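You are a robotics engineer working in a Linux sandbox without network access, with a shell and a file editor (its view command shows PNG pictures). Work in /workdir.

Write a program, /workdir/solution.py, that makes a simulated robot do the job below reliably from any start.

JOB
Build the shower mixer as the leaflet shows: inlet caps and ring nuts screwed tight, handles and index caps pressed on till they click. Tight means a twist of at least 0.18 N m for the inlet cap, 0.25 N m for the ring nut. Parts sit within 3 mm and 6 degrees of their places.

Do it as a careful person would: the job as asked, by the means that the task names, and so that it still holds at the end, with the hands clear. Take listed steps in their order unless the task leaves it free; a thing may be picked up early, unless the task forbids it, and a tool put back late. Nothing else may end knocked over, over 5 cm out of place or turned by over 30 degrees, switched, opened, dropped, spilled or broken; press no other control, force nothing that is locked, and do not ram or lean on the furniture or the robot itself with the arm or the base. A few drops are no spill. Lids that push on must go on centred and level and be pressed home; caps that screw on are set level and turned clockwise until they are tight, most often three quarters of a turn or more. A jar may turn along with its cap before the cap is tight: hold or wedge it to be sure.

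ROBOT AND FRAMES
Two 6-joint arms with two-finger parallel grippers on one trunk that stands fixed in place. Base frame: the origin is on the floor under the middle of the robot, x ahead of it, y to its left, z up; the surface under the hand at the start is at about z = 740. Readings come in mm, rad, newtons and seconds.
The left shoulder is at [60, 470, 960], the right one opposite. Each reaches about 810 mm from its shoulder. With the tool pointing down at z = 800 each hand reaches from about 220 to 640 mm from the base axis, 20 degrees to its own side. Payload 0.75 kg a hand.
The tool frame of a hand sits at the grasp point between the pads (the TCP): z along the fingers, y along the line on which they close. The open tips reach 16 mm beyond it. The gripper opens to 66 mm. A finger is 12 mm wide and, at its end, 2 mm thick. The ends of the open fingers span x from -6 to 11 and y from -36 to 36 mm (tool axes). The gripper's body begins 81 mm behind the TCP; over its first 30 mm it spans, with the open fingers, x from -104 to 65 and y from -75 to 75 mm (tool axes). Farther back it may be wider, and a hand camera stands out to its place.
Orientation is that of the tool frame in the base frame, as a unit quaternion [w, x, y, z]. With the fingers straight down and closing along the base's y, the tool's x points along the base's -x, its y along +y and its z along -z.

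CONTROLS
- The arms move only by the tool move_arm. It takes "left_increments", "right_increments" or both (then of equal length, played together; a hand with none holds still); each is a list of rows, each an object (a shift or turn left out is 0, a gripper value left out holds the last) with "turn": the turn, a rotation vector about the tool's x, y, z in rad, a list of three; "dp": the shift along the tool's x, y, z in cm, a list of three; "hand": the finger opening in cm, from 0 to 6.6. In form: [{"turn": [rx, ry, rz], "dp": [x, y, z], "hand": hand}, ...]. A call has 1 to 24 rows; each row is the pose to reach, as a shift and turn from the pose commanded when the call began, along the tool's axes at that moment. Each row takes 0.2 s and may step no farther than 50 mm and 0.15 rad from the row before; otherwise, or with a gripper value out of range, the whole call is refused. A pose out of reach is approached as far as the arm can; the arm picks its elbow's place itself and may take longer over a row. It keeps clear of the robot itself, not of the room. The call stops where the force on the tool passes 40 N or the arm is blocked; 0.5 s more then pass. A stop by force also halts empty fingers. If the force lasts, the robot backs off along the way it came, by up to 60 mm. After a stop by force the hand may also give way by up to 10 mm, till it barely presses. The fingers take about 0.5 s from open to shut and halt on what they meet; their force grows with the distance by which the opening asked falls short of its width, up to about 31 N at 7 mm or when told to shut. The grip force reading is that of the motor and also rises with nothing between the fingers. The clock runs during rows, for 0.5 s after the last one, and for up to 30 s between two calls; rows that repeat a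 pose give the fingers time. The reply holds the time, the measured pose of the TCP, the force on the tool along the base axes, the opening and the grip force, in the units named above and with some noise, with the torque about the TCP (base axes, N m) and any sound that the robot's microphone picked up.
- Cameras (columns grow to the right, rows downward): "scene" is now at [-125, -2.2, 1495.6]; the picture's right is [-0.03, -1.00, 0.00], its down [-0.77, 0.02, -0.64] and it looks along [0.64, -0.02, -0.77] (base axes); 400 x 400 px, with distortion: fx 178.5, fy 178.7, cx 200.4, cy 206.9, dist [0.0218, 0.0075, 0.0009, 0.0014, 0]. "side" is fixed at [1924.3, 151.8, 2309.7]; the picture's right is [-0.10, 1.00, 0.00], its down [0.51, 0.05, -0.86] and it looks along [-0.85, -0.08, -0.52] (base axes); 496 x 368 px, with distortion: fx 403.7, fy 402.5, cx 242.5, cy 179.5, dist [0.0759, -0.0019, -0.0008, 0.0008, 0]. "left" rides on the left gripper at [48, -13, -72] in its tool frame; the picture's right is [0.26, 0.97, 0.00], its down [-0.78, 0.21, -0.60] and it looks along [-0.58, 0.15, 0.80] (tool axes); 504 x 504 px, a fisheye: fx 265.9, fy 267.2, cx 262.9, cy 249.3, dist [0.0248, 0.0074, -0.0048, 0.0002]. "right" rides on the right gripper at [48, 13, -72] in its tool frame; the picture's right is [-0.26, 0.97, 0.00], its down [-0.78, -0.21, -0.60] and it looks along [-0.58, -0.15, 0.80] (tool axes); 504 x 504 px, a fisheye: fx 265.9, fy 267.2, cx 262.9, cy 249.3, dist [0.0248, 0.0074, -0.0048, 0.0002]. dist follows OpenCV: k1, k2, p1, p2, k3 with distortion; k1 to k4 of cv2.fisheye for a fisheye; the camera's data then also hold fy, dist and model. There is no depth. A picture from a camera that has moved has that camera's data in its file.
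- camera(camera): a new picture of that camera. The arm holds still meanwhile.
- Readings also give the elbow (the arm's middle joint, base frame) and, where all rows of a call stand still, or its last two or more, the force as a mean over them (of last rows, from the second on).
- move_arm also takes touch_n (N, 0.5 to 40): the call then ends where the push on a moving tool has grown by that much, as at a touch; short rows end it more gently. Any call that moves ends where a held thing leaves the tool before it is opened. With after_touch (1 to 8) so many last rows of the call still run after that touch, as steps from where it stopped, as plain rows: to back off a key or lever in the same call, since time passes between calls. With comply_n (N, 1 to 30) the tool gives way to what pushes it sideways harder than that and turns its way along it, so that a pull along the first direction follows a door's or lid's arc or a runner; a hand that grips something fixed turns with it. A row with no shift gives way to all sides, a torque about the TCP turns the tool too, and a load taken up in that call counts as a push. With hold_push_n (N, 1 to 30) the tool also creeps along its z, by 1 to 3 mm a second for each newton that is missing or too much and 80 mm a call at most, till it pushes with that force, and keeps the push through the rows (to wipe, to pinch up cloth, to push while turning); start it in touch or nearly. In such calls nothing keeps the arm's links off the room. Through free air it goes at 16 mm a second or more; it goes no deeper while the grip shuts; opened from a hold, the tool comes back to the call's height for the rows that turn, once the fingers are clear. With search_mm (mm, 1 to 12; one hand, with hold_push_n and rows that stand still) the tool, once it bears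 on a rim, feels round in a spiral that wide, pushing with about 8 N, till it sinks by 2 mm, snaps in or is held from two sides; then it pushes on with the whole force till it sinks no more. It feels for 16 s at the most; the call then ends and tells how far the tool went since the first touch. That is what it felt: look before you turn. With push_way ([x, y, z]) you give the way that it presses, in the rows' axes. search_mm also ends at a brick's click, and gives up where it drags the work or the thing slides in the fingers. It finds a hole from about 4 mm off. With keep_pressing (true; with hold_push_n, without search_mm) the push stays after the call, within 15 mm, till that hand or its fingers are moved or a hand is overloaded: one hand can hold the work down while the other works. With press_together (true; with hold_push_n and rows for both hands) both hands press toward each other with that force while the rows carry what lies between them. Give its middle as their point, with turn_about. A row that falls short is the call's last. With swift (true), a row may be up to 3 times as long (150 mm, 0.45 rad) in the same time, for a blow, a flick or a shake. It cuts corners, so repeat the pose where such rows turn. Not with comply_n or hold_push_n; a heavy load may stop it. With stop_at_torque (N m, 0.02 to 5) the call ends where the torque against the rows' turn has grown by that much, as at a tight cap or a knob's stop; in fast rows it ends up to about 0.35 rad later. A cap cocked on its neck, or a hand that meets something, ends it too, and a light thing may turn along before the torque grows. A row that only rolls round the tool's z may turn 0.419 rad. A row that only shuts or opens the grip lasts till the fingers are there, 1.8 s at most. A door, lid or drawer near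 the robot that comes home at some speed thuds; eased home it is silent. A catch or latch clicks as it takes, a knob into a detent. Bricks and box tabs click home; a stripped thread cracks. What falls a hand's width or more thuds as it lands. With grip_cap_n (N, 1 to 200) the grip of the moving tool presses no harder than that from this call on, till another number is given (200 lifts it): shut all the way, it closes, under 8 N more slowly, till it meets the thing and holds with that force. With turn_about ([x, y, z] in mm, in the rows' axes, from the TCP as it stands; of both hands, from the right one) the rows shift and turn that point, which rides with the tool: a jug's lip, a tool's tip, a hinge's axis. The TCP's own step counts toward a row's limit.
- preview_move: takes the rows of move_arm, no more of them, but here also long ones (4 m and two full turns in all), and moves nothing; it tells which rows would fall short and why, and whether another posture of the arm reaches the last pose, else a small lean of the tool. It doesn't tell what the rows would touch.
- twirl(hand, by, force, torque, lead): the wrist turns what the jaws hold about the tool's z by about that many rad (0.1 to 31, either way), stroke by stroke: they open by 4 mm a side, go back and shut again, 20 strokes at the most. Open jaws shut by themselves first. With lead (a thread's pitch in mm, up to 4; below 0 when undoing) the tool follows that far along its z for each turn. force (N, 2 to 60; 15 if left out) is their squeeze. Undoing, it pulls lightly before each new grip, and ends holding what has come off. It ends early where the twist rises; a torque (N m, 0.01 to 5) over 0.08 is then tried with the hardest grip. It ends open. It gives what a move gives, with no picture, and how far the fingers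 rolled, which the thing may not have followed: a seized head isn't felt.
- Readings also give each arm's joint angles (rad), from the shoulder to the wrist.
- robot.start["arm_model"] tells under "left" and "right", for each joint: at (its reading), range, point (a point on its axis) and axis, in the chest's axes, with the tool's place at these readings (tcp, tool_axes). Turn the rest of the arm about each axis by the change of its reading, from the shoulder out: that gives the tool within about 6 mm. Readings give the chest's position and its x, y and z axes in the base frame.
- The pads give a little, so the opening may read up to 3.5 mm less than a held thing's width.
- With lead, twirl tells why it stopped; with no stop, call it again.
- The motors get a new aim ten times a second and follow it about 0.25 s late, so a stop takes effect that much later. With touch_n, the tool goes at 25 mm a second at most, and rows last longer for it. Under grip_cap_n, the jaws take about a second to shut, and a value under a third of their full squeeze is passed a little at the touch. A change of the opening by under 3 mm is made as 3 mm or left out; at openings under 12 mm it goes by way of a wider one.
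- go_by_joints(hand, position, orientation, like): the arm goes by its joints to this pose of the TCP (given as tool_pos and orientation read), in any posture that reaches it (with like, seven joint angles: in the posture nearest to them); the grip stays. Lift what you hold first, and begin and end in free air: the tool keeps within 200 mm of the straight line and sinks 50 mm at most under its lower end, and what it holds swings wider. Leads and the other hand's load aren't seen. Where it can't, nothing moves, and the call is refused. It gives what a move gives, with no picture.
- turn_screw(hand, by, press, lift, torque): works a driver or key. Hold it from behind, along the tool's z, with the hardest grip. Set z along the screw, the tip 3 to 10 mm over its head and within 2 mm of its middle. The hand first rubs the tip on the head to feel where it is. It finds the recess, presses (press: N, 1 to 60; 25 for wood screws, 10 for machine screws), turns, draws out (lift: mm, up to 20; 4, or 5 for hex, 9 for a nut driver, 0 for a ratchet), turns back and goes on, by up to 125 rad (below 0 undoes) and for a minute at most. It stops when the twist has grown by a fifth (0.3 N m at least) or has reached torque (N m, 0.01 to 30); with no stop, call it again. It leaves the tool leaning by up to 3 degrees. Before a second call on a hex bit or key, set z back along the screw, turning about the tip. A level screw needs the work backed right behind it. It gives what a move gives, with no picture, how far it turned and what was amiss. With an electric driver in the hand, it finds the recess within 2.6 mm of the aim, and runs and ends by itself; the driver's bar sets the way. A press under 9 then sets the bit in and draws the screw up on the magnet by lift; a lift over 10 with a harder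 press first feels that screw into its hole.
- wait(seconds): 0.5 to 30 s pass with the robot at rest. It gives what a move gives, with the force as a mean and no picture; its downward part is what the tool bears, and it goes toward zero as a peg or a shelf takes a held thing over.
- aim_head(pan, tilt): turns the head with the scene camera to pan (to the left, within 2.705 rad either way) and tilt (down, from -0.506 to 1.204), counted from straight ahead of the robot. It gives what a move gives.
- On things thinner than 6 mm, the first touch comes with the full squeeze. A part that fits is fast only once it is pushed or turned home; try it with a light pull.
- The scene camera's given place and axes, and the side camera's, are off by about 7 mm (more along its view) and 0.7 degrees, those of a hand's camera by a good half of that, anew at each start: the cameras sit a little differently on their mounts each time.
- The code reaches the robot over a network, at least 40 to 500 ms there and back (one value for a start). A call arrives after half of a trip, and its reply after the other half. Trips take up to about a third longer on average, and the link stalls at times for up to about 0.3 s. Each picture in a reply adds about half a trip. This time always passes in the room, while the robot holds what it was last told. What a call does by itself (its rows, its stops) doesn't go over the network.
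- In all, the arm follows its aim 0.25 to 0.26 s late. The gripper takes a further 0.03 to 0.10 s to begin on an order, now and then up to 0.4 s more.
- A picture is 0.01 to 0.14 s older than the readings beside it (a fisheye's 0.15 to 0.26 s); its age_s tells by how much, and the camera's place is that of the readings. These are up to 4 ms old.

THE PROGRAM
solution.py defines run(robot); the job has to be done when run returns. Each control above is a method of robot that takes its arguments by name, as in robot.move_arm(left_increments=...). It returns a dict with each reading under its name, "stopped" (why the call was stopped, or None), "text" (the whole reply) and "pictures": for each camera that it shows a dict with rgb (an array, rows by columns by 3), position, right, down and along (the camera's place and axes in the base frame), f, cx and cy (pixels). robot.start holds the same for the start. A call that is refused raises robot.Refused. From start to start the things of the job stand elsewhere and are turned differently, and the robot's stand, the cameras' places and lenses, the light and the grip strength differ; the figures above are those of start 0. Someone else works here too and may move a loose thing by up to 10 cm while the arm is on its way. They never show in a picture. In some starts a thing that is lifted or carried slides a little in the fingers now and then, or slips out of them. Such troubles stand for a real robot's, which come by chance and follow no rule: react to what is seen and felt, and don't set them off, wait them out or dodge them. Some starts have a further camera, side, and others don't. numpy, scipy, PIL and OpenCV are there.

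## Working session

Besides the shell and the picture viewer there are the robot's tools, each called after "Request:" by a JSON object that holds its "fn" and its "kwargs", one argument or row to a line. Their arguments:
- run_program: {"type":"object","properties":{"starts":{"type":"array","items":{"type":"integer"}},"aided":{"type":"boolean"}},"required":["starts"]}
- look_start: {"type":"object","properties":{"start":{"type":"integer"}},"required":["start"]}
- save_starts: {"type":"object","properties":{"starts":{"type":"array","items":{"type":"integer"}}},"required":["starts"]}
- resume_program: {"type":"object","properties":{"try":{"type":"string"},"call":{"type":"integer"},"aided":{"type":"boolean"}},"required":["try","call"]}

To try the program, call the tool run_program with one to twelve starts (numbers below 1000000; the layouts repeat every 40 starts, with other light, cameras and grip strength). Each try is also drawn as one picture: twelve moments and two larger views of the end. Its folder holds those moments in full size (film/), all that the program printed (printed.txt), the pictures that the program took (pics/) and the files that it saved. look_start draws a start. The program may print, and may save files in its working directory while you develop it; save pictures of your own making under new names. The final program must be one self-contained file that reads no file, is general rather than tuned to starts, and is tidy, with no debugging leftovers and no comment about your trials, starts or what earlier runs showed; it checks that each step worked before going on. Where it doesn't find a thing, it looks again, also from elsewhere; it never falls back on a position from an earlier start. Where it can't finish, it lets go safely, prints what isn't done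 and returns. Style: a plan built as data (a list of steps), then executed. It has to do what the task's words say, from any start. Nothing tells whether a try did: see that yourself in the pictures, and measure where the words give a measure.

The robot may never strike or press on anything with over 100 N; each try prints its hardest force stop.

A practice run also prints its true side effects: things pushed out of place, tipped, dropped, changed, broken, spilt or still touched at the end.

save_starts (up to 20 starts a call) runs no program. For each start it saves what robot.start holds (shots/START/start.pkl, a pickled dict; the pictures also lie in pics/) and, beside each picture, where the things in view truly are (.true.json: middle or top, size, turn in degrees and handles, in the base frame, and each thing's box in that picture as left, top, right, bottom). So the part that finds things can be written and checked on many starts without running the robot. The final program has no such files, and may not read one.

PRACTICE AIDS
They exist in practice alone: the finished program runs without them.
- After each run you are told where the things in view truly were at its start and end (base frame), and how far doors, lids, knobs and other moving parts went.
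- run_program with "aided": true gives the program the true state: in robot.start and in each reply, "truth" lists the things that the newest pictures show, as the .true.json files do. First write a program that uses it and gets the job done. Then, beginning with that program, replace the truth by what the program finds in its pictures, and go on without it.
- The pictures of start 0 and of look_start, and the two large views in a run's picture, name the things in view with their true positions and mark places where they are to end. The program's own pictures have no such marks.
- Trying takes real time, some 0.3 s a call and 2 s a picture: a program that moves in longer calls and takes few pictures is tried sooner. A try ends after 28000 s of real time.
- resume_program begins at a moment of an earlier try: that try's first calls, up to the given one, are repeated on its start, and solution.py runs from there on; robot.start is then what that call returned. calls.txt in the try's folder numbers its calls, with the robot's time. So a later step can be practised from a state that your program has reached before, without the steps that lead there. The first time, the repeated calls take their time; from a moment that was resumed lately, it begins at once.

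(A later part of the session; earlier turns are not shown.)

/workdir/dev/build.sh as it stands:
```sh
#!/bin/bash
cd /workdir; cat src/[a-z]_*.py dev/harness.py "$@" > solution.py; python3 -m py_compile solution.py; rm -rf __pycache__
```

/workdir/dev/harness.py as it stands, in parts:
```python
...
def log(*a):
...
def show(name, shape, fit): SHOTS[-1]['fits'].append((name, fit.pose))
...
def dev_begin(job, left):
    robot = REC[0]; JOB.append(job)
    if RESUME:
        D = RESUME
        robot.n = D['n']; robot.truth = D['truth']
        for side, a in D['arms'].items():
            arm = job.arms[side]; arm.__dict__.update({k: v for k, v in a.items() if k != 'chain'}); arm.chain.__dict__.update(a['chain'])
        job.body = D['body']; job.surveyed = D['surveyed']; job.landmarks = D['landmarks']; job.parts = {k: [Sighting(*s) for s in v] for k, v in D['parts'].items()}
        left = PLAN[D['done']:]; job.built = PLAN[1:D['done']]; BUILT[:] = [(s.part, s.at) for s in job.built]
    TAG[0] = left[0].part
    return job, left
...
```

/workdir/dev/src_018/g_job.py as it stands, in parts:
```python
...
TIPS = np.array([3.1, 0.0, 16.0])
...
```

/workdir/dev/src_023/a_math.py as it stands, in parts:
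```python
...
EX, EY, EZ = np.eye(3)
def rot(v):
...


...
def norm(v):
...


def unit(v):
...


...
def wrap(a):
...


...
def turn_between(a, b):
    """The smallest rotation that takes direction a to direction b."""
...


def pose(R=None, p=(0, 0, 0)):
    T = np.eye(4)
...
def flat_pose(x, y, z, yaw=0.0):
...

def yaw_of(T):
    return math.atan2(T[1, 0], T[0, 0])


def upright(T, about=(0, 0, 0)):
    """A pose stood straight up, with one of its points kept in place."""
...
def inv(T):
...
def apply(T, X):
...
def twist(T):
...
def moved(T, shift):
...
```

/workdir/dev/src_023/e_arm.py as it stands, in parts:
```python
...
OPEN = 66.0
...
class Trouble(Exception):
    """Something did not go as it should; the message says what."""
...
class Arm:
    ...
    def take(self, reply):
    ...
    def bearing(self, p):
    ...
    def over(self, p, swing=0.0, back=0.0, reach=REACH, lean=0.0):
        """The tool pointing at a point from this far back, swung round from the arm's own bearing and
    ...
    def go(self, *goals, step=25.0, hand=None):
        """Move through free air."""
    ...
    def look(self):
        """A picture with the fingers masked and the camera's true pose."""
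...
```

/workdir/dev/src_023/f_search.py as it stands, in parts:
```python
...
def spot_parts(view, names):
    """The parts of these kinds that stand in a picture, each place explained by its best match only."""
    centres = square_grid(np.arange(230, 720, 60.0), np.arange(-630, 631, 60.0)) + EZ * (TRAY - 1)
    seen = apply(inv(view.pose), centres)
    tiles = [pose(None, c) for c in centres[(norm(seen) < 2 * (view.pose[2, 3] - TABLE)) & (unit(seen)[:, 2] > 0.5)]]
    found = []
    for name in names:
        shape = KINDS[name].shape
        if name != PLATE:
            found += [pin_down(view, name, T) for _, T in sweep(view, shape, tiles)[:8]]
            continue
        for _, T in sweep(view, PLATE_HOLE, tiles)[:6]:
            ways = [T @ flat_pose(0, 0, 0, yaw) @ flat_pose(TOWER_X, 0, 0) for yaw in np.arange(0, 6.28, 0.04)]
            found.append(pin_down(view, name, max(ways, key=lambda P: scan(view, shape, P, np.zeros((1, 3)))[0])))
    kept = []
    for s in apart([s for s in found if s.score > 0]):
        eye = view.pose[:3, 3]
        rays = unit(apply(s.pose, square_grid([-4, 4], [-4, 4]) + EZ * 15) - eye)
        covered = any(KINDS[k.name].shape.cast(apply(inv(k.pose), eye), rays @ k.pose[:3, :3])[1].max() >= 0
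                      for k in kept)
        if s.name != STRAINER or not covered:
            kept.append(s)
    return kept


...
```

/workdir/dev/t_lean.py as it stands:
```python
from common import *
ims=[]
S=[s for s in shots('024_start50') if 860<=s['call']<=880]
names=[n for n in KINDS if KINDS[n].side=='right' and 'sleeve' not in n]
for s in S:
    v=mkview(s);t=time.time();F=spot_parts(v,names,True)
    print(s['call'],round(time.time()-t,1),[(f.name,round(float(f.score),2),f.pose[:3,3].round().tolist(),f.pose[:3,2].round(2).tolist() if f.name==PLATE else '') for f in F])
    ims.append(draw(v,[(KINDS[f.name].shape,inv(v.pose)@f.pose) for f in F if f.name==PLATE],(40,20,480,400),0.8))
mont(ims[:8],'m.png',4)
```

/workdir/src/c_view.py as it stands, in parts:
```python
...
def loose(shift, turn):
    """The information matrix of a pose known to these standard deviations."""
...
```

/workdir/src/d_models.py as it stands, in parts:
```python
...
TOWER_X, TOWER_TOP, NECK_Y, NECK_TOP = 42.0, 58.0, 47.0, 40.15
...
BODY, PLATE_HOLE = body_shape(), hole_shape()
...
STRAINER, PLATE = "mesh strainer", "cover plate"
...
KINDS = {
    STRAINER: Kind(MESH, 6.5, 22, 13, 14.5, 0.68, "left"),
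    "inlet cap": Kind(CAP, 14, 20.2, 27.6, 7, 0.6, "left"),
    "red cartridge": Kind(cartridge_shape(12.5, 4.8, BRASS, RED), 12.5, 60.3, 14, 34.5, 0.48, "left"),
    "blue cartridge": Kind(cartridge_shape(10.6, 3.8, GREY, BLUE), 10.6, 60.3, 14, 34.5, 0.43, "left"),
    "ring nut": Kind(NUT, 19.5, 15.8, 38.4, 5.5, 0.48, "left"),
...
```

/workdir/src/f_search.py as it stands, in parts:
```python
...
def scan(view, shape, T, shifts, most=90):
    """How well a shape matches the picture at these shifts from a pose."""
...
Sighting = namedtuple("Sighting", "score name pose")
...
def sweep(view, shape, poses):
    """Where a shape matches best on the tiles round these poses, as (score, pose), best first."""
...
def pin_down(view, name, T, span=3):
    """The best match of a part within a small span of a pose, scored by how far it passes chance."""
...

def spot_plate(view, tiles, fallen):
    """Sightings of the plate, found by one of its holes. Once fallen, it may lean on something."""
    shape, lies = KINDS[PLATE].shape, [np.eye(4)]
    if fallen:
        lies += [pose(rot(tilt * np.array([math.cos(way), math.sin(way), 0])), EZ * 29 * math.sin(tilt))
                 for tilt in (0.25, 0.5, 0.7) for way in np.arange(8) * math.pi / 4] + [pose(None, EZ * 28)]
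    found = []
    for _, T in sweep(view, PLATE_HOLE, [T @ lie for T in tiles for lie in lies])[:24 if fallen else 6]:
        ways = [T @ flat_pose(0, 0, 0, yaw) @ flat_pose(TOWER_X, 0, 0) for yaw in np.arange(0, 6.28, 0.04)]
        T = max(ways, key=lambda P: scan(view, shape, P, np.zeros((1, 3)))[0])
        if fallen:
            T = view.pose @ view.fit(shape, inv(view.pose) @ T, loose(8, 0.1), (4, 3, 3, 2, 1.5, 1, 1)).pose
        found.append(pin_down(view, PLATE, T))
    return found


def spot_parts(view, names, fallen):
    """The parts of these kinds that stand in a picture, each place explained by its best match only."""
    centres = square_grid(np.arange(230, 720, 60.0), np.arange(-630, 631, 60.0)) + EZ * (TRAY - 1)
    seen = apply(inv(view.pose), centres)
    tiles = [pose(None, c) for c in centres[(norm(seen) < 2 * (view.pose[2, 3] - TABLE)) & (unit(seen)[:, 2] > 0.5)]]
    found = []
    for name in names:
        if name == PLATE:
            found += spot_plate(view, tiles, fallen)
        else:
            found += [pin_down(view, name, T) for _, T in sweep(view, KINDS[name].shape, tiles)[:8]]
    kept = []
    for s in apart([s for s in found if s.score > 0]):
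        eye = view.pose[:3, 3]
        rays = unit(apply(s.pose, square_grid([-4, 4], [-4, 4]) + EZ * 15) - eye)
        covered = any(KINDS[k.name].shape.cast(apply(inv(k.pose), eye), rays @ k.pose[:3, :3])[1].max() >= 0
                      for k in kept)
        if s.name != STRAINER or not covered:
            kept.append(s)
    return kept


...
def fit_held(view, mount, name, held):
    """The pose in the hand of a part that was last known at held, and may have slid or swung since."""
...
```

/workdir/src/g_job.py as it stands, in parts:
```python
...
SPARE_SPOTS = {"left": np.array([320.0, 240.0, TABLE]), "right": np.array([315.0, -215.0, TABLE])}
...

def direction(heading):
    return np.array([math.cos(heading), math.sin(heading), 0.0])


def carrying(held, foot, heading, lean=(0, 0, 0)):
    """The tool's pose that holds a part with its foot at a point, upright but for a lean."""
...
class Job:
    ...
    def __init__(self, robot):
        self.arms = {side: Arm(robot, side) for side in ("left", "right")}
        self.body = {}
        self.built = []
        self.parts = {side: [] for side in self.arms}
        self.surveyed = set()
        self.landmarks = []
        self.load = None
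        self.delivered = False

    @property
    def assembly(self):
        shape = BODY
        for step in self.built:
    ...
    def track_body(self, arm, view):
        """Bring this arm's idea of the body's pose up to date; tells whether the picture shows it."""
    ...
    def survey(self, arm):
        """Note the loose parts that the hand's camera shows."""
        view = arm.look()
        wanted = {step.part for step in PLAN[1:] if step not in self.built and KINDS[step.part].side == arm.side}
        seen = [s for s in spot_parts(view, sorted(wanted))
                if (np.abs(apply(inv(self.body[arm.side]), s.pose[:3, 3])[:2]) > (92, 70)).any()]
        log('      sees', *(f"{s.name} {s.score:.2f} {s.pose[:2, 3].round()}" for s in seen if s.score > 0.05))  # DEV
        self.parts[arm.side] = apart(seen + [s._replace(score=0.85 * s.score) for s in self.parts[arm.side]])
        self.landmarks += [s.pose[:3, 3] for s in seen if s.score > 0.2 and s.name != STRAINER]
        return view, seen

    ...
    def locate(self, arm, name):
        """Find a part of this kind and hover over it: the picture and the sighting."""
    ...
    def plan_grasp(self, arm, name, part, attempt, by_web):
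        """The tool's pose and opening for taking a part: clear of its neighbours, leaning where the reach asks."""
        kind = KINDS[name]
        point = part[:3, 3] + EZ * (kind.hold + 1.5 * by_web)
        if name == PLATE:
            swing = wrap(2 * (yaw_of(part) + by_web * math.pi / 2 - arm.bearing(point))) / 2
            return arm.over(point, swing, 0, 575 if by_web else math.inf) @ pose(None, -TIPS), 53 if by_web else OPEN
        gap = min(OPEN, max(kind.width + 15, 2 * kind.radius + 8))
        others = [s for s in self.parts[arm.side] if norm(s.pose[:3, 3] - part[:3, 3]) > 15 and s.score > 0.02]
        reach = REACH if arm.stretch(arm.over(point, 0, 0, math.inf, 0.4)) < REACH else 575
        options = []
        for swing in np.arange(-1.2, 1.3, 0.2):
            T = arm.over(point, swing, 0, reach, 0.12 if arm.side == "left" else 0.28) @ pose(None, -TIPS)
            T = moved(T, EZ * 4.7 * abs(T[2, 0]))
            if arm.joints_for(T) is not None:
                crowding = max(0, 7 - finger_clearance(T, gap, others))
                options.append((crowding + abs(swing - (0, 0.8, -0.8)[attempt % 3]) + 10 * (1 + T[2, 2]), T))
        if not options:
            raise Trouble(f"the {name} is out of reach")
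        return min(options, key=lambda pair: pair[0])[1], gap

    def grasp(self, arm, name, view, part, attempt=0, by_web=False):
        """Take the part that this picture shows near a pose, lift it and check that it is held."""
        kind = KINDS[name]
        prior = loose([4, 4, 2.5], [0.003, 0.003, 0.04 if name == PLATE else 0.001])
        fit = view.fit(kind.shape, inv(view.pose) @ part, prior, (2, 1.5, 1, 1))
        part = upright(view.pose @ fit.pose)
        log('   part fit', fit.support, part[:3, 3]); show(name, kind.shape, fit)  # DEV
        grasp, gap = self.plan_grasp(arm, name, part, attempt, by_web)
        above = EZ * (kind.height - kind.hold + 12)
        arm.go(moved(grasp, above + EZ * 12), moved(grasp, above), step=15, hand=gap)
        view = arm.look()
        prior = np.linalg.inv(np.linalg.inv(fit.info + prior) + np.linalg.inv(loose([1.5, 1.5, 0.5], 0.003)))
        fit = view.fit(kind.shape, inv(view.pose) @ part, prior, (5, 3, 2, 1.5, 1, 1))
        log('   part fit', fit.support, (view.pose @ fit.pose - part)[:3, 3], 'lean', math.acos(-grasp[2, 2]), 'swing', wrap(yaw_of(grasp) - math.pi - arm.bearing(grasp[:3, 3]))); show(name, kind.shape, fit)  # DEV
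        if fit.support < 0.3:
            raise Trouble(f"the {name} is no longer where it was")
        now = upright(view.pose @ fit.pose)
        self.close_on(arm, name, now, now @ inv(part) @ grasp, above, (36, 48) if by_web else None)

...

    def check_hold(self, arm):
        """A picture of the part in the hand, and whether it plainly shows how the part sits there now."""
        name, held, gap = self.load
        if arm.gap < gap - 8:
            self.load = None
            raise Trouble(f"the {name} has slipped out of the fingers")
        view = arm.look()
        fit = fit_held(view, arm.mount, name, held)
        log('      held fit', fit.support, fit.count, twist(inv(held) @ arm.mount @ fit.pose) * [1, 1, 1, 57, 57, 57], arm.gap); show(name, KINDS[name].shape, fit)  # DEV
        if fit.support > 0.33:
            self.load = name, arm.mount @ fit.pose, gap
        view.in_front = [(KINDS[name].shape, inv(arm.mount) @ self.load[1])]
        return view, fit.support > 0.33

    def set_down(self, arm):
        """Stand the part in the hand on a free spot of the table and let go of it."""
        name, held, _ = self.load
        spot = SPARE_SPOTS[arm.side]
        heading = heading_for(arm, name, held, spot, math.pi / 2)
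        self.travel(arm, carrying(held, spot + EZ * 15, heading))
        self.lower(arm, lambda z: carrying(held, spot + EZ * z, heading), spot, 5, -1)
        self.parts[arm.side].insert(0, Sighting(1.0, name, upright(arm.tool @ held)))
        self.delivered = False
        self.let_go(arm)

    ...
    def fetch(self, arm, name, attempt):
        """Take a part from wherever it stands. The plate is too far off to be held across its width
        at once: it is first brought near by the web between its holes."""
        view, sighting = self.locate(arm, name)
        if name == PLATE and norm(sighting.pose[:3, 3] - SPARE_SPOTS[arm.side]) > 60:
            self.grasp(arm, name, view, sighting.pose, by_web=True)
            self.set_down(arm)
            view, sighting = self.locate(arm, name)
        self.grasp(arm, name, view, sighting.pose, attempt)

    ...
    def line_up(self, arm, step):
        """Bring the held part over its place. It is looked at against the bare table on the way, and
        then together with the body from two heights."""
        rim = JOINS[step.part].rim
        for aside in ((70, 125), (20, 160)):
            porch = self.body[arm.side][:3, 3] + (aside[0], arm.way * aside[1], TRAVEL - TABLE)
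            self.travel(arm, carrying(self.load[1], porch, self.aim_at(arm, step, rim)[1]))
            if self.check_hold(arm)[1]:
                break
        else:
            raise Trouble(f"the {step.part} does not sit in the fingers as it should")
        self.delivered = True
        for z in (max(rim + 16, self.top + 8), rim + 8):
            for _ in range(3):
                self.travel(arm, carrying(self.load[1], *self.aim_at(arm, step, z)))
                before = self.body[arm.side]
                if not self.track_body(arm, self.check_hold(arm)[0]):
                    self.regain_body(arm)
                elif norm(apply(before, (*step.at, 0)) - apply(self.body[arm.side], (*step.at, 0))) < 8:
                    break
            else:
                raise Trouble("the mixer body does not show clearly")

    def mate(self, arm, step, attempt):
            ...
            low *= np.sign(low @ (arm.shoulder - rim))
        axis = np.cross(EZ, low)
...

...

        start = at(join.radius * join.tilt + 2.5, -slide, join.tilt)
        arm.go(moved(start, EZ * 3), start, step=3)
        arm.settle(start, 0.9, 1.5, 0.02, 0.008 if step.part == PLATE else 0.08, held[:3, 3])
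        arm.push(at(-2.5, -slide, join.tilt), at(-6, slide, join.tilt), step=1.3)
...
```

View /workdir/dev/m.png

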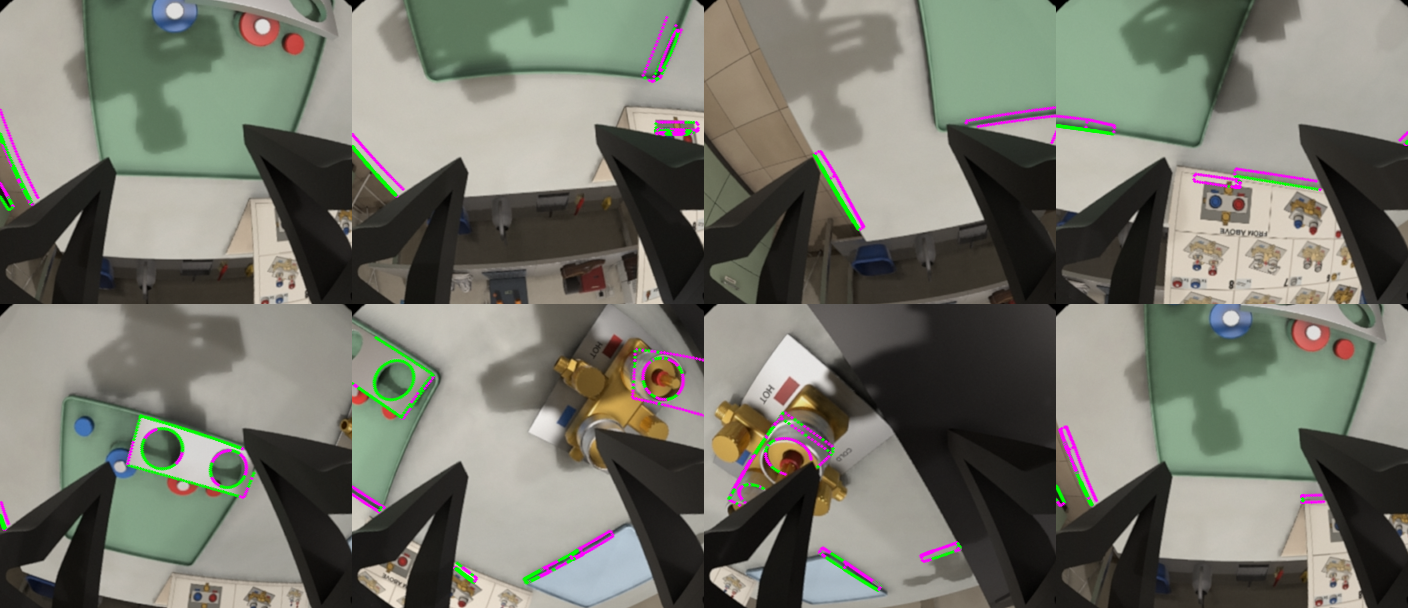

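```bash
cd /workdir && python3 - <<'EOF'
p='src/f_search.py'; s=open(p).read()
old=s[s.index("def spot_plate("):s.index("def spot_parts(")]
new='''def plates_by_holes(view, poses, most):
    """Poses of the plate, each from one of its holes that shows on the tiles round these poses."""
    for _, T in sweep(view, PLATE_HOLE, poses)[:most]:
        ways = [T @ flat_pose(0, 0, 0, yaw) @ flat_pose(TOWER_X, 0, 0) for yaw in np.arange(0, 6.28, 0.04)]
        yield max(ways, key=lambda P: scan(view, KINDS[PLATE].shape, P, np.zeros((1, 3)))[0])


def spot_fallen_plate(view, tiles):
    """Sightings of a plate that may lean on other things or lie on top of them."""
    def faces_camera(T):
        return unit(view.pose[:3, 3] - T[:3, 3]) @ T[:3, 2] > 0.55

    lies = [pose(rot(tilt * direction(way)), EZ * 29 * math.sin(tilt))
            for tilt in (0.25, 0.5, 0.7) for way in np.arange(8) * math.pi / 4] + [np.eye(4), pose(None, EZ * 28)]
    fits = [view.fit(KINDS[PLATE].shape, inv(view.pose) @ T, loose(8, 0.1), (4, 3, 3, 2, 1.5, 1, 1))
            for T in plates_by_holes(view, filter(faces_camera, (T @ lie for T in tiles for lie in lies)), 30)]
    return [Sighting(fit.support - 0.38, PLATE, view.pose @ fit.pose)
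            for fit in fits if fit.count > 130 and faces_camera(view.pose @ fit.pose)]


'''
s=s.replace(old,new)
s=s.replace('''        if name == PLATE:
            found += spot_plate(view, tiles, fallen)
        else:
            found += [pin_down(view, name, T) for _, T in sweep(view, KINDS[name].shape, tiles)[:8]]
''','''        if name != PLATE:
            found += [pin_down(view, name, T) for _, T in sweep(view, KINDS[name].shape, tiles)[:8]]
        elif fallen:
            found += spot_fallen_plate(view, tiles)
        else:
            found += [pin_down(view, name, T) for T in plates_by_holes(view, tiles, 6)]
''')
open(p,'w').write(s)
p='src/g_job.py'; s=open(p).read()
d='''def direction(heading):
    return np.array([math.cos(heading), math.sin(heading), 0.0])


'''
s=s.replace(d,'')
open(p,'w').write(s)
p='src/a_math.py'; s=open(p).read()
s=s.replace("def yaw_of(",d+"def yaw_of(")
open(p,'w').write(s)
EOF
cat src/a_math.py | sed -n 1,135p; cd dev; sed -i 's/^S=.*/S=[s for s in shots("024_start50") if 860<=s["call"]<=874 or 845<=s["call"]<=851]/' t_lean.py; python3 t_lean.py
```

```text
"""Builds the shower mixer of the leaflet with two arms.

The body is first drawn to where both hands reach it from straight above. Each part is then found with
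a hand camera by fitting its outline, carried over, set on and, where it has to be, screwed tight or
pressed till it clicks. PLAN, at the end of this file, lists the steps. Lengths are in mm."""

import math
import re
from collections import namedtuple
from contextlib import suppress
from functools import cached_property

import cv2
import numpy as np
from scipy.spatial import ConvexHull
from scipy.spatial.transform import Rotation

# ---------------------------------------------------------------- geometry

EX, EY, EZ = np.eye(3)


def rot(v):
    return cv2.Rodrigues(np.asarray(v, float))[0]


def rotvec(R):
    w = np.array([R[2, 1] - R[1, 2], R[0, 2] - R[2, 0], R[1, 0] - R[0, 1]]) / 2
    s, c = np.linalg.norm(w), (np.trace(R) - 1) / 2
    if c < -0.99:
        return cv2.Rodrigues(np.ascontiguousarray(R))[0].ravel()
    return w * (math.atan2(s, c) / s if s > 1e-12 else 1.0)


def norm(v):
    return np.linalg.norm(v, axis=-1)


def unit(v):
    v = np.asarray(v, float)
    return v / (norm(v)[..., None] + 1e-12)


def dot(a, b):
    return (a * b).sum(-1)


def wrap(a):
    return (a + math.pi) % (2 * math.pi) - math.pi


def ramp(value, low, high):
    return np.clip((value - low) / (high - low), 0, 1)


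def square_grid(xs, ys):
    """The points of a level grid as rows, y running fastest."""
    return np.stack(np.meshgrid(xs, ys, [0.0], indexing="ij"), -1).reshape(-1, 3)


def nearest_rotation(M):
    u, _, v = np.linalg.svd(M)
    return u @ v


def quat_matrix(q):
    q = unit(q)
    return rot(unit(q[1:]) * 2 * math.atan2(norm(q[1:]), q[0]))


def turn_between(a, b):
    """The smallest rotation that takes direction a to direction b."""
    c = np.cross(a, b)
    return rot(unit(c) * math.atan2(norm(c), a @ b))


def pose(R=None, p=(0, 0, 0)):
    T = np.eye(4)
    if R is not None:
        T[:3, :3] = R
    T[:3, 3] = p
    return T


def flat_pose(x, y, z, yaw=0.0):
    return pose(rot(EZ * yaw), (x, y, z))


def direction(heading):
    return np.array([math.cos(heading), math.sin(heading), 0.0])


def yaw_of(T):
    return math.atan2(T[1, 0], T[0, 0])


def upright(T, about=(0, 0, 0)):
    """A pose stood straight up, with one of its points kept in place."""
    R = rot(EZ * yaw_of(T))
    return pose(R, apply(T, about) - R @ about)


def inv(T):
    return pose(T[:3, :3].T, -T[:3, :3].T @ T[:3, 3])


def apply(T, X):
    return np.asarray(X, float) @ T[:3, :3].T + T[:3, 3]


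def nudge(d):
    """The pose made of a shift d[:3] and a rotation vector d[3:]."""
    return pose(rot(d[3:]), d[:3])


def twist(T):
    return np.r_[T[:3, 3], rotvec(T[:3, :3])]


def moved(T, shift):
    return pose(T[:3, :3], T[:3, 3] + shift)


def sample(image, uv):
    """Bilinear samples of an image at an array of pixel places."""
    flat = np.asarray(uv, np.float32).reshape(-1, 2)
    n = len(flat)
    flat = np.vstack([flat, np.zeros((-n % 512 + 512, 2), np.float32)]).reshape(-1, 512, 2)
    out = cv2.remap(image, flat, None, cv2.INTER_LINEAR, borderMode=cv2.BORDER_REPLICATE)
    return out.reshape(-1, *image.shape[2:])[:n].reshape(uv.shape[:-1] + image.shape[2:])

846 7.3 [('red index cap', 0.08, [226.0, 29.0, 743.0], ''), ('blue index cap', 0.04, [352.0, 59.0, 743.0], '')]
849 6.7 [('cover plate', 0.45, [616.0, -268.0, 745.0], [-0.0, -0.0, 1.0])]
851 6.0 [('cover plate', 0.43, [617.0, -267.0, 745.0], [-0.0, 0.0, 1.0])]
862 9.1 [('red index cap', 0.43, [466.0, -178.0, 743.0], ''), ('cover plate', 0.42, [424.0, -226.0, 759.0], [-0.52, -0.02, 0.86]), ('blue index cap', 0.25, [430.0, -369.0, 743.0], ''), ('blue handle', 0.18, [458.0, -310.0, 743.0], '')]
864 6.8 [('cover plate', 0.1, [737.0, -91.0, 756.0], [-0.65, 0.0, 0.76])]
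866 7.6 []
868 8.0 [('red index cap', 0.11, [468.0, -179.0, 743.0], ''), ('cover plate', 0.08, [777.0, -77.0, 745.0], [-0.03, -0.12, 0.99]), ('cover plate', 0.03, [696.0, 96.0, 784.0], [0.03, -0.59, 0.81])]
870 10.7 [('cover plate', 0.51, [426.0, -226.0, 761.0], [-0.55, -0.0, 0.83]), ('blue index cap', 0.43, [431.0, -368.0, 743.0], ''), ('blue handle', 0.2, [459.0, -309.0, 743.0], '')]
872 10.1 [('cover plate', 0.39, [427.0, -227.0, 759.0], [-0.56, -0.01, 0.83]), ('cover plate', 0.08, [197.0, 43.0, 774.0], [-0.01, 0.0, 1.0])]
874 6.5 [('red index cap', 0.15, [296.0, 41.0, 743.0], '')]
```

```bash
cd /workdir && python3 - <<'EOF'
p='src/f_search.py'; s=open(p).read()
s=s.replace("fit.support - 0.38, PLATE","fit.support - 0.47, PLATE")
open(p,'w').write(s)
p='src/a_math.py'; s=open(p).read()
s=s.replace('''def inv(T):''','''def levelled(T):
    """A pose stood straight up, unless it plainly leans."""
    return upright(T) if T[2, 2] > 0.998 else T


def inv(T):''')
open(p,'w').write(s)
p='src/g_job.py'; s=open(p).read()
s=s.replace('''        self.delivered = False

    @property
    def assembly''','''        self.delivered = False
        self.after_mishap = False

    @property
    def assembly''')
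s=s.replace("spot_parts(view, sorted(wanted))","spot_parts(view, sorted(wanted), self.after_mishap)")
s=s.replace('''        point = part[:3, 3] + EZ * (kind.hold + 1.5 * by_web)
        if name == PLATE:
            swing = wrap(2 * (yaw_of(part) + by_web * math.pi / 2 - arm.bearing(point))) / 2
            return arm.over(point, swing, 0, 575 if by_web else math.inf) @ pose(None, -TIPS), 53 if by_web else OPEN
''','''        point = apply(part, (0, 0, kind.hold + 1.5 * by_web))
        if name == PLATE:
            swing = wrap(2 * (yaw_of(part) + by_web * math.pi / 2 - arm.bearing(point))) / 2
            lean = -math.asin(part[:3, 2] @ direction(arm.bearing(point) + swing)) / 2
            R = arm.over(point, swing, 0, 575 if by_web else math.inf, lean)[:3, :3]
            R = turn_between(direction(yaw_of(part)), part[:3, 0]) @ R
            return pose(R, point) @ pose(None, -TIPS), 53 if by_web else OPEN
''')
s=s.replace("        part = upright(view.pose @ fit.pose)\n        log('   part fit'","        part = levelled(view.pose @ fit.pose)\n        log('   part fit'")
s=s.replace("        now = upright(view.pose @ fit.pose)\n","        now = levelled(view.pose @ fit.pose)\n")
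old=s[s.index("    def check_hold("):s.index("    def set_down(")]
new='''    def check_hold(self, arm, margin=0.0):
        """A picture of the part in the hand, and whether it plainly shows how the part sits there now.
        The part counts as having slid only if that explains the picture better by a margin."""
        name, held, gap = self.load
        if arm.gap < gap - 8:
            self.load = None
            raise Trouble(f"the {name} has slipped out of the fingers")
        view, shape = arm.look(), KINDS[name].shape
        known = view.fit(shape, inv(arm.mount) @ held, loose(0.1, 0.002), (1,))
        fit = fit_held(view, arm.mount, name, held)
        log('      held fit', fit.support, known.support, twist(inv(held) @ arm.mount @ fit.pose) * [1, 1, 1, 57, 57, 57], arm.gap)  # DEV
        if fit.support > max(0.33, known.support + margin):
            self.load = name, arm.mount @ fit.pose, gap
        view.in_front = [(shape, inv(arm.mount) @ self.load[1])]
        show(name, shape, fit._replace(pose=view.in_front[0][1]))  # DEV
        return view, fit.support > 0.33

'''
s=s.replace(old,new)
s=s.replace("if not self.track_body(arm, self.check_hold(arm)[0]):","if not self.track_body(arm, self.check_hold(arm, 0.15)[0]):")
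s=s.replace('''        view, sighting = self.locate(arm, name)
        if name == PLATE and norm(sighting.pose[:3, 3] - SPARE_SPOTS[arm.side]) > 60:
''','''        self.after_mishap = attempt > 0
        view, sighting = self.locate(arm, name)
        if name == PLATE and (norm(sighting.pose[:3, 3] - SPARE_SPOTS[arm.side]) > 60 or sighting.pose[2, 2] < 0.998):
''')
s=s.replace('''        arm.go(moved(start, EZ * 3), start, step=3)
''','''        arm.go(moved(start, EZ * 5), step=3)
        arm.go(start, step=2.5)
''')
open(p,'w').write(s)
p='dev/harness.py'; s=open(p).read()
s=s.replace("        job.body = D['body'];","""        if abs(D['clock'] - robot.clock) > 1:
            for arm in job.arms.values(): arm.take(robot.last); arm.aim = arm.q.copy(); arm.adrift = True
        job.body = D['body'];""")
open(p,'w').write(s)
EOF
cat > dev/r50.py <<'EOF'
RESUME_FILES = ['/workdir/runs/024_start50/ck_11.pkl']; STOP_AFTER = 13
EOF
dev/build.sh dev/r50.py; sed -n 858,863p runs/024_start50/calls.txt
```

```text
858 1491.2 s camera
859 1494.6 s move_arm
860 1495.7 s go_by_joints
861 1498.9 s move_arm
862 1499.2 s camera
863 1504.1 s move_arm
```

Request:
{"fn": "resume_program", "kwargs": {
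  "try": "024_start50",
  "call": 860,
  "aided": true
}}

```text
start 50: the program ran to its end; ended at 1860 s after 180 calls; force stops 0; side effects: none; picture: runs/025_start50/film.png
truly, at the start (base frame, mm): mixer body middle [565.0, 70.0, 769.0], turned 11.0 degrees; mesh strainer middle [464.0, 421.0, 755.0], turned -94.0 degrees; red cartridge middle [512.0, 359.0, 774.0], turned 79.0 degrees; chrome sleeve middle [536.0, -190.0, 762.0], turned -90.0 degrees; mesh strainer middle [460.0, 366.0, 755.0], turned -94.0 degrees; blue cartridge middle [554.0, 282.0, 774.0], turned -109.0 degrees; chrome sleeve middle [537.0, -354.0, 762.0], turned -90.0 degrees; cover plate middle [620.0, -271.0, 749.0], turned -90.0 degrees; inlet cap middle [456.0, 311.0, 754.0], turned -94.0 degrees; ring nut middle [620.0, 370.0, 752.0], turned -94.0 degrees; red handle middle [459.0, -232.0, 759.0], turned -90.0 degrees; red index cap middle [431.0, -175.0, 749.0], turned -90.0 degrees; inlet cap middle [452.0, 250.0, 754.0], turned -94.0 degrees; ring nut middle [614.0, 280.0, 752.0], turned -94.0 degrees; blue handle middle [460.0, -312.0, 759.0], turned -90.0 degrees; blue index cap middle [432.0, -371.0, 749.0], turned -90.0 degrees
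truly, at the end (base frame, mm): mixer body middle [293.0, 20.0, 769.0], turned 12.0 degrees; mesh strainer middle [302.0, -26.0, 779.0], turned -148.0 degrees; red cartridge middle [252.0, 11.0, 800.0], turned 23.0 degrees; chrome sleeve middle [251.0, 10.0, 794.0], turned -44.0 degrees; mesh strainer middle [283.0, 65.0, 779.0], turned -144.0 degrees; blue cartridge middle [334.0, 28.0, 800.0], turned -147.0 degrees; chrome sleeve middle [333.0, 28.0, 794.0], turned -41.0 degrees; cover plate middle [292.0, 18.0, 797.0], turned -168.0 degrees; inlet cap middle [283.0, 66.0, 783.0], turned 150.0 degrees; ring nut middle [334.0, 29.0, 795.0], turned -174.0 degrees; red handle middle [252.0, 11.0, 829.0], turned -52.0 degrees; red index cap middle [468.0, -184.0, 749.0], turned -113.0 degrees; inlet cap middle [302.0, -26.0, 783.0], turned -161.0 degrees; ring nut middle [252.0, 11.0, 795.0], turned 145.0 degrees; blue handle middle [458.0, -313.0, 759.0], turned -90.0 degrees; blue index cap middle [430.0, -371.0, 749.0], turned -90.0 degrees
cover plate: no cover plate is to be seen
cover plate: the fingers do not get down beside the cover plate
cover plate: the fingers do not get down beside the cover plate
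cover plate: the fingers do not get down beside the cover plate
The mixer is built.
```

```bash
cd /workdir && cut -c1-230 runs/025_start50/log.txt | head -90
```

```text
851       sees
853       sees red index cap 0.38 [ 466. -178.] red index cap 0.10 [ 450. -204.]
856       sees
858       sees red index cap 0.43 [ 467. -178.] red handle 0.25 [ 460. -228.] blue index cap 0.20 [ 430. -369.] blue handle 0.19 [ 458. -309.]
860       sees
862       sees
864       sees red index cap 0.08 [ 468. -180.]
866       sees blue index cap 0.42 [ 431. -369.] blue handle 0.18 [ 458. -310.] cover plate 0.09 [ 426. -226.]
868       sees red handle 0.06 [ 461. -232.]
870       sees
870 TROUBLE no cover plate is to be seen TRUE off [  78.3 -271.2] z [ 4. 46.] tilt 35 yaw -90.0 body [293.  20.] 12
875       sees red index cap 0.43 [ 466. -178.] blue index cap 0.36 [ 430. -369.] cover plate 0.34 [ 424. -226.] blue handle 0.17 [ 457. -309.]
877       sees cover plate 0.43 [ 426. -226.] blue index cap 0.43 [ 430. -369.] blue handle 0.29 [ 460. -311.]
877    part fit 0.9 [ 425.9 -226.2  761.2]
879    part fit 0.82 [0.1 0.6 0.2] lean 0.3 swing -0.59
881       settle 2 [ 0.6 -0.7  0.7] [ 2.6 -0.1 -4.9]
882 TROUBLE the fingers do not get down beside the cover plate TRUE off [  78.3 -271.2] z [ 4. 46.] tilt 35 yaw -90.0 body [293.  20.] 12
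887       sees cover plate 0.43 [ 426. -226.] blue index cap 0.43 [ 430. -369.] blue handle 0.28 [ 460. -311.]
887    part fit 0.9 [ 425.8 -226.1  761.2]
889    part fit 0.82 [0.2 0.3 0.3] lean 0.31 swing -0.58
891       settle 2 [ 0.6 -0.5  0.4] [-7.2 -1.   3.4]
892 TROUBLE the fingers do not get down beside the cover plate TRUE off [  78.3 -271.2] z [ 4. 46.] tilt 35 yaw -90.0 body [293.  20.] 12
897       sees cover plate 0.43 [ 426. -226.] blue index cap 0.43 [ 430. -369.] blue handle 0.29 [ 459. -311.]
897    part fit 0.9 [ 425.7 -226.2  761. ]
899    part fit 0.8 [0.3 0.5 0.4] lean 0.3 swing -0.58
901       settle 2 [ 0.6 -0.9  0.6] [-8.9  5.5 -7.8]
902 TROUBLE the fingers do not get down beside the cover plate TRUE off [  78.3 -271.2] z [ 4. 46.] tilt 35 yaw -90.0 body [293.  20.] 12
907       sees cover plate 0.44 [ 426. -226.] blue index cap 0.43 [ 430. -369.] blue handle 0.28 [ 460. -311.]
907    part fit 0.91 [ 425.7 -226.3  761. ]
909    part fit 0.8 [0.2 0.4 0.3] lean 0.3 swing -0.59
915       settle 6 [ 1.1  3.7 -3.7] [23.8 -2.9  3.4]
922       settle 6 [-0.3  0.2 -0.5] [-0.7 -0.  -6.5]
923    gap 36.5
925       held fit 0.67 0.47 [ 0.1 -0.7  0.4  0.1  0.2 -0.1] 36.5
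927 MOVED cover plate [313.0, -226.0, 747.0] [740.0, 754.0] tilt 2 from [ 426. -229.  765.]
927       lower -1 [-5.6 -7.7  2.4] [-6.6 -4.8  7.7]
928       lower -7 [-4.9 -7.2  0.1] [-3.6 -4.4 16.6]
933       sees blue index cap 0.43 [ 431. -370.] red index cap 0.38 [ 468. -179.] cover plate 0.31 [ 308. -226.] red handle 0.29 [ 460. -229.] blue handle 0.24 [ 461. -311.]
933    part fit 0.77 [ 308.1 -225.7  740.1]
935    part fit 0.65 [-0.2  0.1  0.2] lean 0.0 swing 0.78
937       settle 2 [-0.2  1.5  0.3] [ 0.2  2.2 -1.7]
948       settle 10 [-1.2 -0.9 -1.9] [ 2.7 -4.2  1.4]
949    gap 57.1
951       held fit 0.65 0.63 [-0.2  0.   0.4  0.5  0.3 -0.2] 57.1
953       held fit 0.57 0.55 [ 0.3 -0.1 -0.3 -0.6  0.1 -0.1] 57.1
955       held fit 0.67 0.66 [-0.2  0.   0.1  0.5  0.   0. ] 57.1
955       body fit 0.47 423 [ 0.1 -0.4  0.3 -0.1]
957       held fit 0.67 0.65 [-0.2  0.   0.2  0.5  0.1  0. ] 57.1
957       body fit 0.48 434 [ 0.5 -0.1  0.  -0.2]
968       settle 9 [-0.2 -0.5  2.1] [-0.1 -0.2  0.4]
969    mate [-1.4 -0.7 -7.6] [ -6.9 -14.4   5.9] q34 [  3.6 113.8] swing -0.93
970    mate [ -1.4  -1.6 -12.3] [ -6.2 -12.7   3.7]
971       lower -14 [ -0.7  -0.7 -14. ] [ 3.2  9.  -0.5]
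972       lower -20 [ -0.4  -1.7 -20.5] [ 1.5  6.2 15.8]
977       body fit 0.51 649 [-0.1 -0.1 -0.4  0.6]
977    height 50.81 0.76 268 [0.46, 0.4, 0.39, 0.41, 0.42, 0.17, 0.17, 0.13] TRUE off [-1.4 -1.7] z [52. 62.] tilt 0 yaw -168.0 body [293.  20.] 12
978 DONE 12 cover plate t=1782 TRUE off [-1.4 -1.7] z [52. 62.] tilt 0 yaw -168.0 body [293.  20.] 12
980       sees blue handle 0.47 [ 457. -310.] red handle 0.46 [ 457. -229.] red index cap 0.43 [ 466. -178.]
980    part fit 0.82 [ 457.2 -229.2  743.8]
982    part fit 0.8 [-0.3 -0.   0.4] lean 0.28 swing -0.0
985       settle 3 [-1.4 -1.4 -1.1] [-6.   9.8 -0.1]
994       settle 8 [ 0.1 -0.4 -1. ] [-1.5 -1.2  9.7]
995    gap 38.9
997       held fit 0.81 0.58 [-0.2 -0.4 -0.4 -0.2 -0.   0. ] 38.9
999       held fit 0.83 0.81 [ 0.2 -0.2 -0.1 -0.3 -0.3 -0. ] 38.9
1001       held fit 0.81 0.81 [-0.1  0.   0.1  0.1  0.1  0. ] 38.9
1001       body fit 0.46 621 [-0.4  0.4 -0.1  0.4]
1003       held fit 0.82 0.82 [-0.2 -0.   0.1 -0.   0.1  0. ] 38.9
1003       body fit 0.46 583 [ 0.2  0.4  0.2 -0.1]
1005       settle 0 [-0.7  0.  -0.6] [-2.7  4.7 -3. ]
1006    mate [ 0.7  1.4 -3.6] [-2.9 -7.1  2.9] q34 [ 1.9 44.3] swing 0.0
1007    mate [ 0.1  0.6 -8. ] [-3.4 -8.   1.7]
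1008       lower -14 [  1.2   1.  -15. ] [-2.3 -2.5  4.7]
1013       body fit 0.48 681 [ 0.1  0.1 -0.  -0.6]
1013    height 75.42 1.03 187 [0.77, 0.77, 0.76, 0.76, 0.29, 0.29, 0.1] TRUE off [ 0.  -0.3] z [ 74. 105.] tilt 0 yaw -52.0 body [293.  20.] 12
1017       settle 2 [ 0.  -0.7 -0.8] [-2.8 -2.  -6.9]
1018       press 8 [1.2 4.2 1.7] [-0.1  0.  14.2] False
1019    CALL move_arm {} | heard: snap
1019       press 12 [0.7 3.3 0.9] [ 3.4  8.8 19.9] True
1020       press 16 [0.6 3.2 1. ] [ 2.8  7.7 22.4] True
1021       press 20 [0.5 3.1 1. ] [ 1.6  7.5 26.4] True
1024       body fit 0.47 704 [-0.  -0.1  0.3  0.2]
1024    height 73.9 1.0 187 [0.74, 0.73, 0.72, 0.71, 0.32, 0.12, 0.12] TRUE off [ 0.  -0.3] z [ 73. 104.] tilt 0 yaw -52.0 body [293.  20.] 12
1025 DONE 13 red handle t=1854 TRUE off [ 0.  -0.3] z [ 73. 104.] tilt 0 yaw -52.0 body [293.  20.] 12
```

```bash
cd /workdir && ls && ls dev src && wc -l src/*.py && cat dev/build.sh dev/final.sh
```

```text
dev
pics
runs
shots
solution.py
src
start0
dev:
ba.py
ba0.py
bodyfits.pkl
bodym.py
build.sh
calib.pkl
common.py
d1.py
d1r.py
d2.py
d2r.py
d3.py
dA.pkl
dAr.pkl
dB.pkl
dBr.pkl
e1.py
f0.py
f1.py
f2.py
f3.py
f4.py
f5.py
final.sh
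final_022.py
fr.py
fr2.py
geo.py
harness.py
harness_old.py
held.pkl
id1.py
k1.py
k2.py
k3.py
k4.py
k5.py
lib0.py
lint.py
m.png
m2.png
mock.py
mont.py
mounts.pkl
o1.py
o2.py
p1.py
partm.py
plot.py
q1.py
q2.py
q3.py
q4.py
q5.py
r1.py
r2.py
r3.py
r50.py
s1.py
slides.py
src_018
src_020
src_023
st.py
summ.py
t1.py
t2.py
t3.py
t4.py
t5.py
t6.py
t_cap.py
t_cap2.py
t_drag.py
t_held.py
t_held2.py
t_lean.py
t_over.py
t_pl.py
t_plate.py
v0.py
v1.py
v2.py
v3.py
v4.py
x1.py
x2.py
x3.py
x4.py
x5.py
x6.py
x7.py
x8.py
xlib.py

src:
a_math.py
b_shape.py
c_view.py
d_models.py
e_arm.py
f_search.py
g_job.py
  136 src/a_math.py
  138 src/b_shape.py
  167 src/c_view.py
  154 src/d_models.py
  393 src/e_arm.py
  242 src/f_search.py
  618 src/g_job.py
 1848 total
#!/bin/bash
cd /workdir; cat src/[a-z]_*.py dev/harness.py "$@" > solution.py; python3 -m py_compile solution.py; rm -rf __pycache__
#!/bin/bash
cd /workdir; cat src/[a-z]_*.py | grep -v '# DEV$' | sed 's/; show(.*$//' > solution.py; python3 -m py_compile solution.py; rm -rf __pycache__
```

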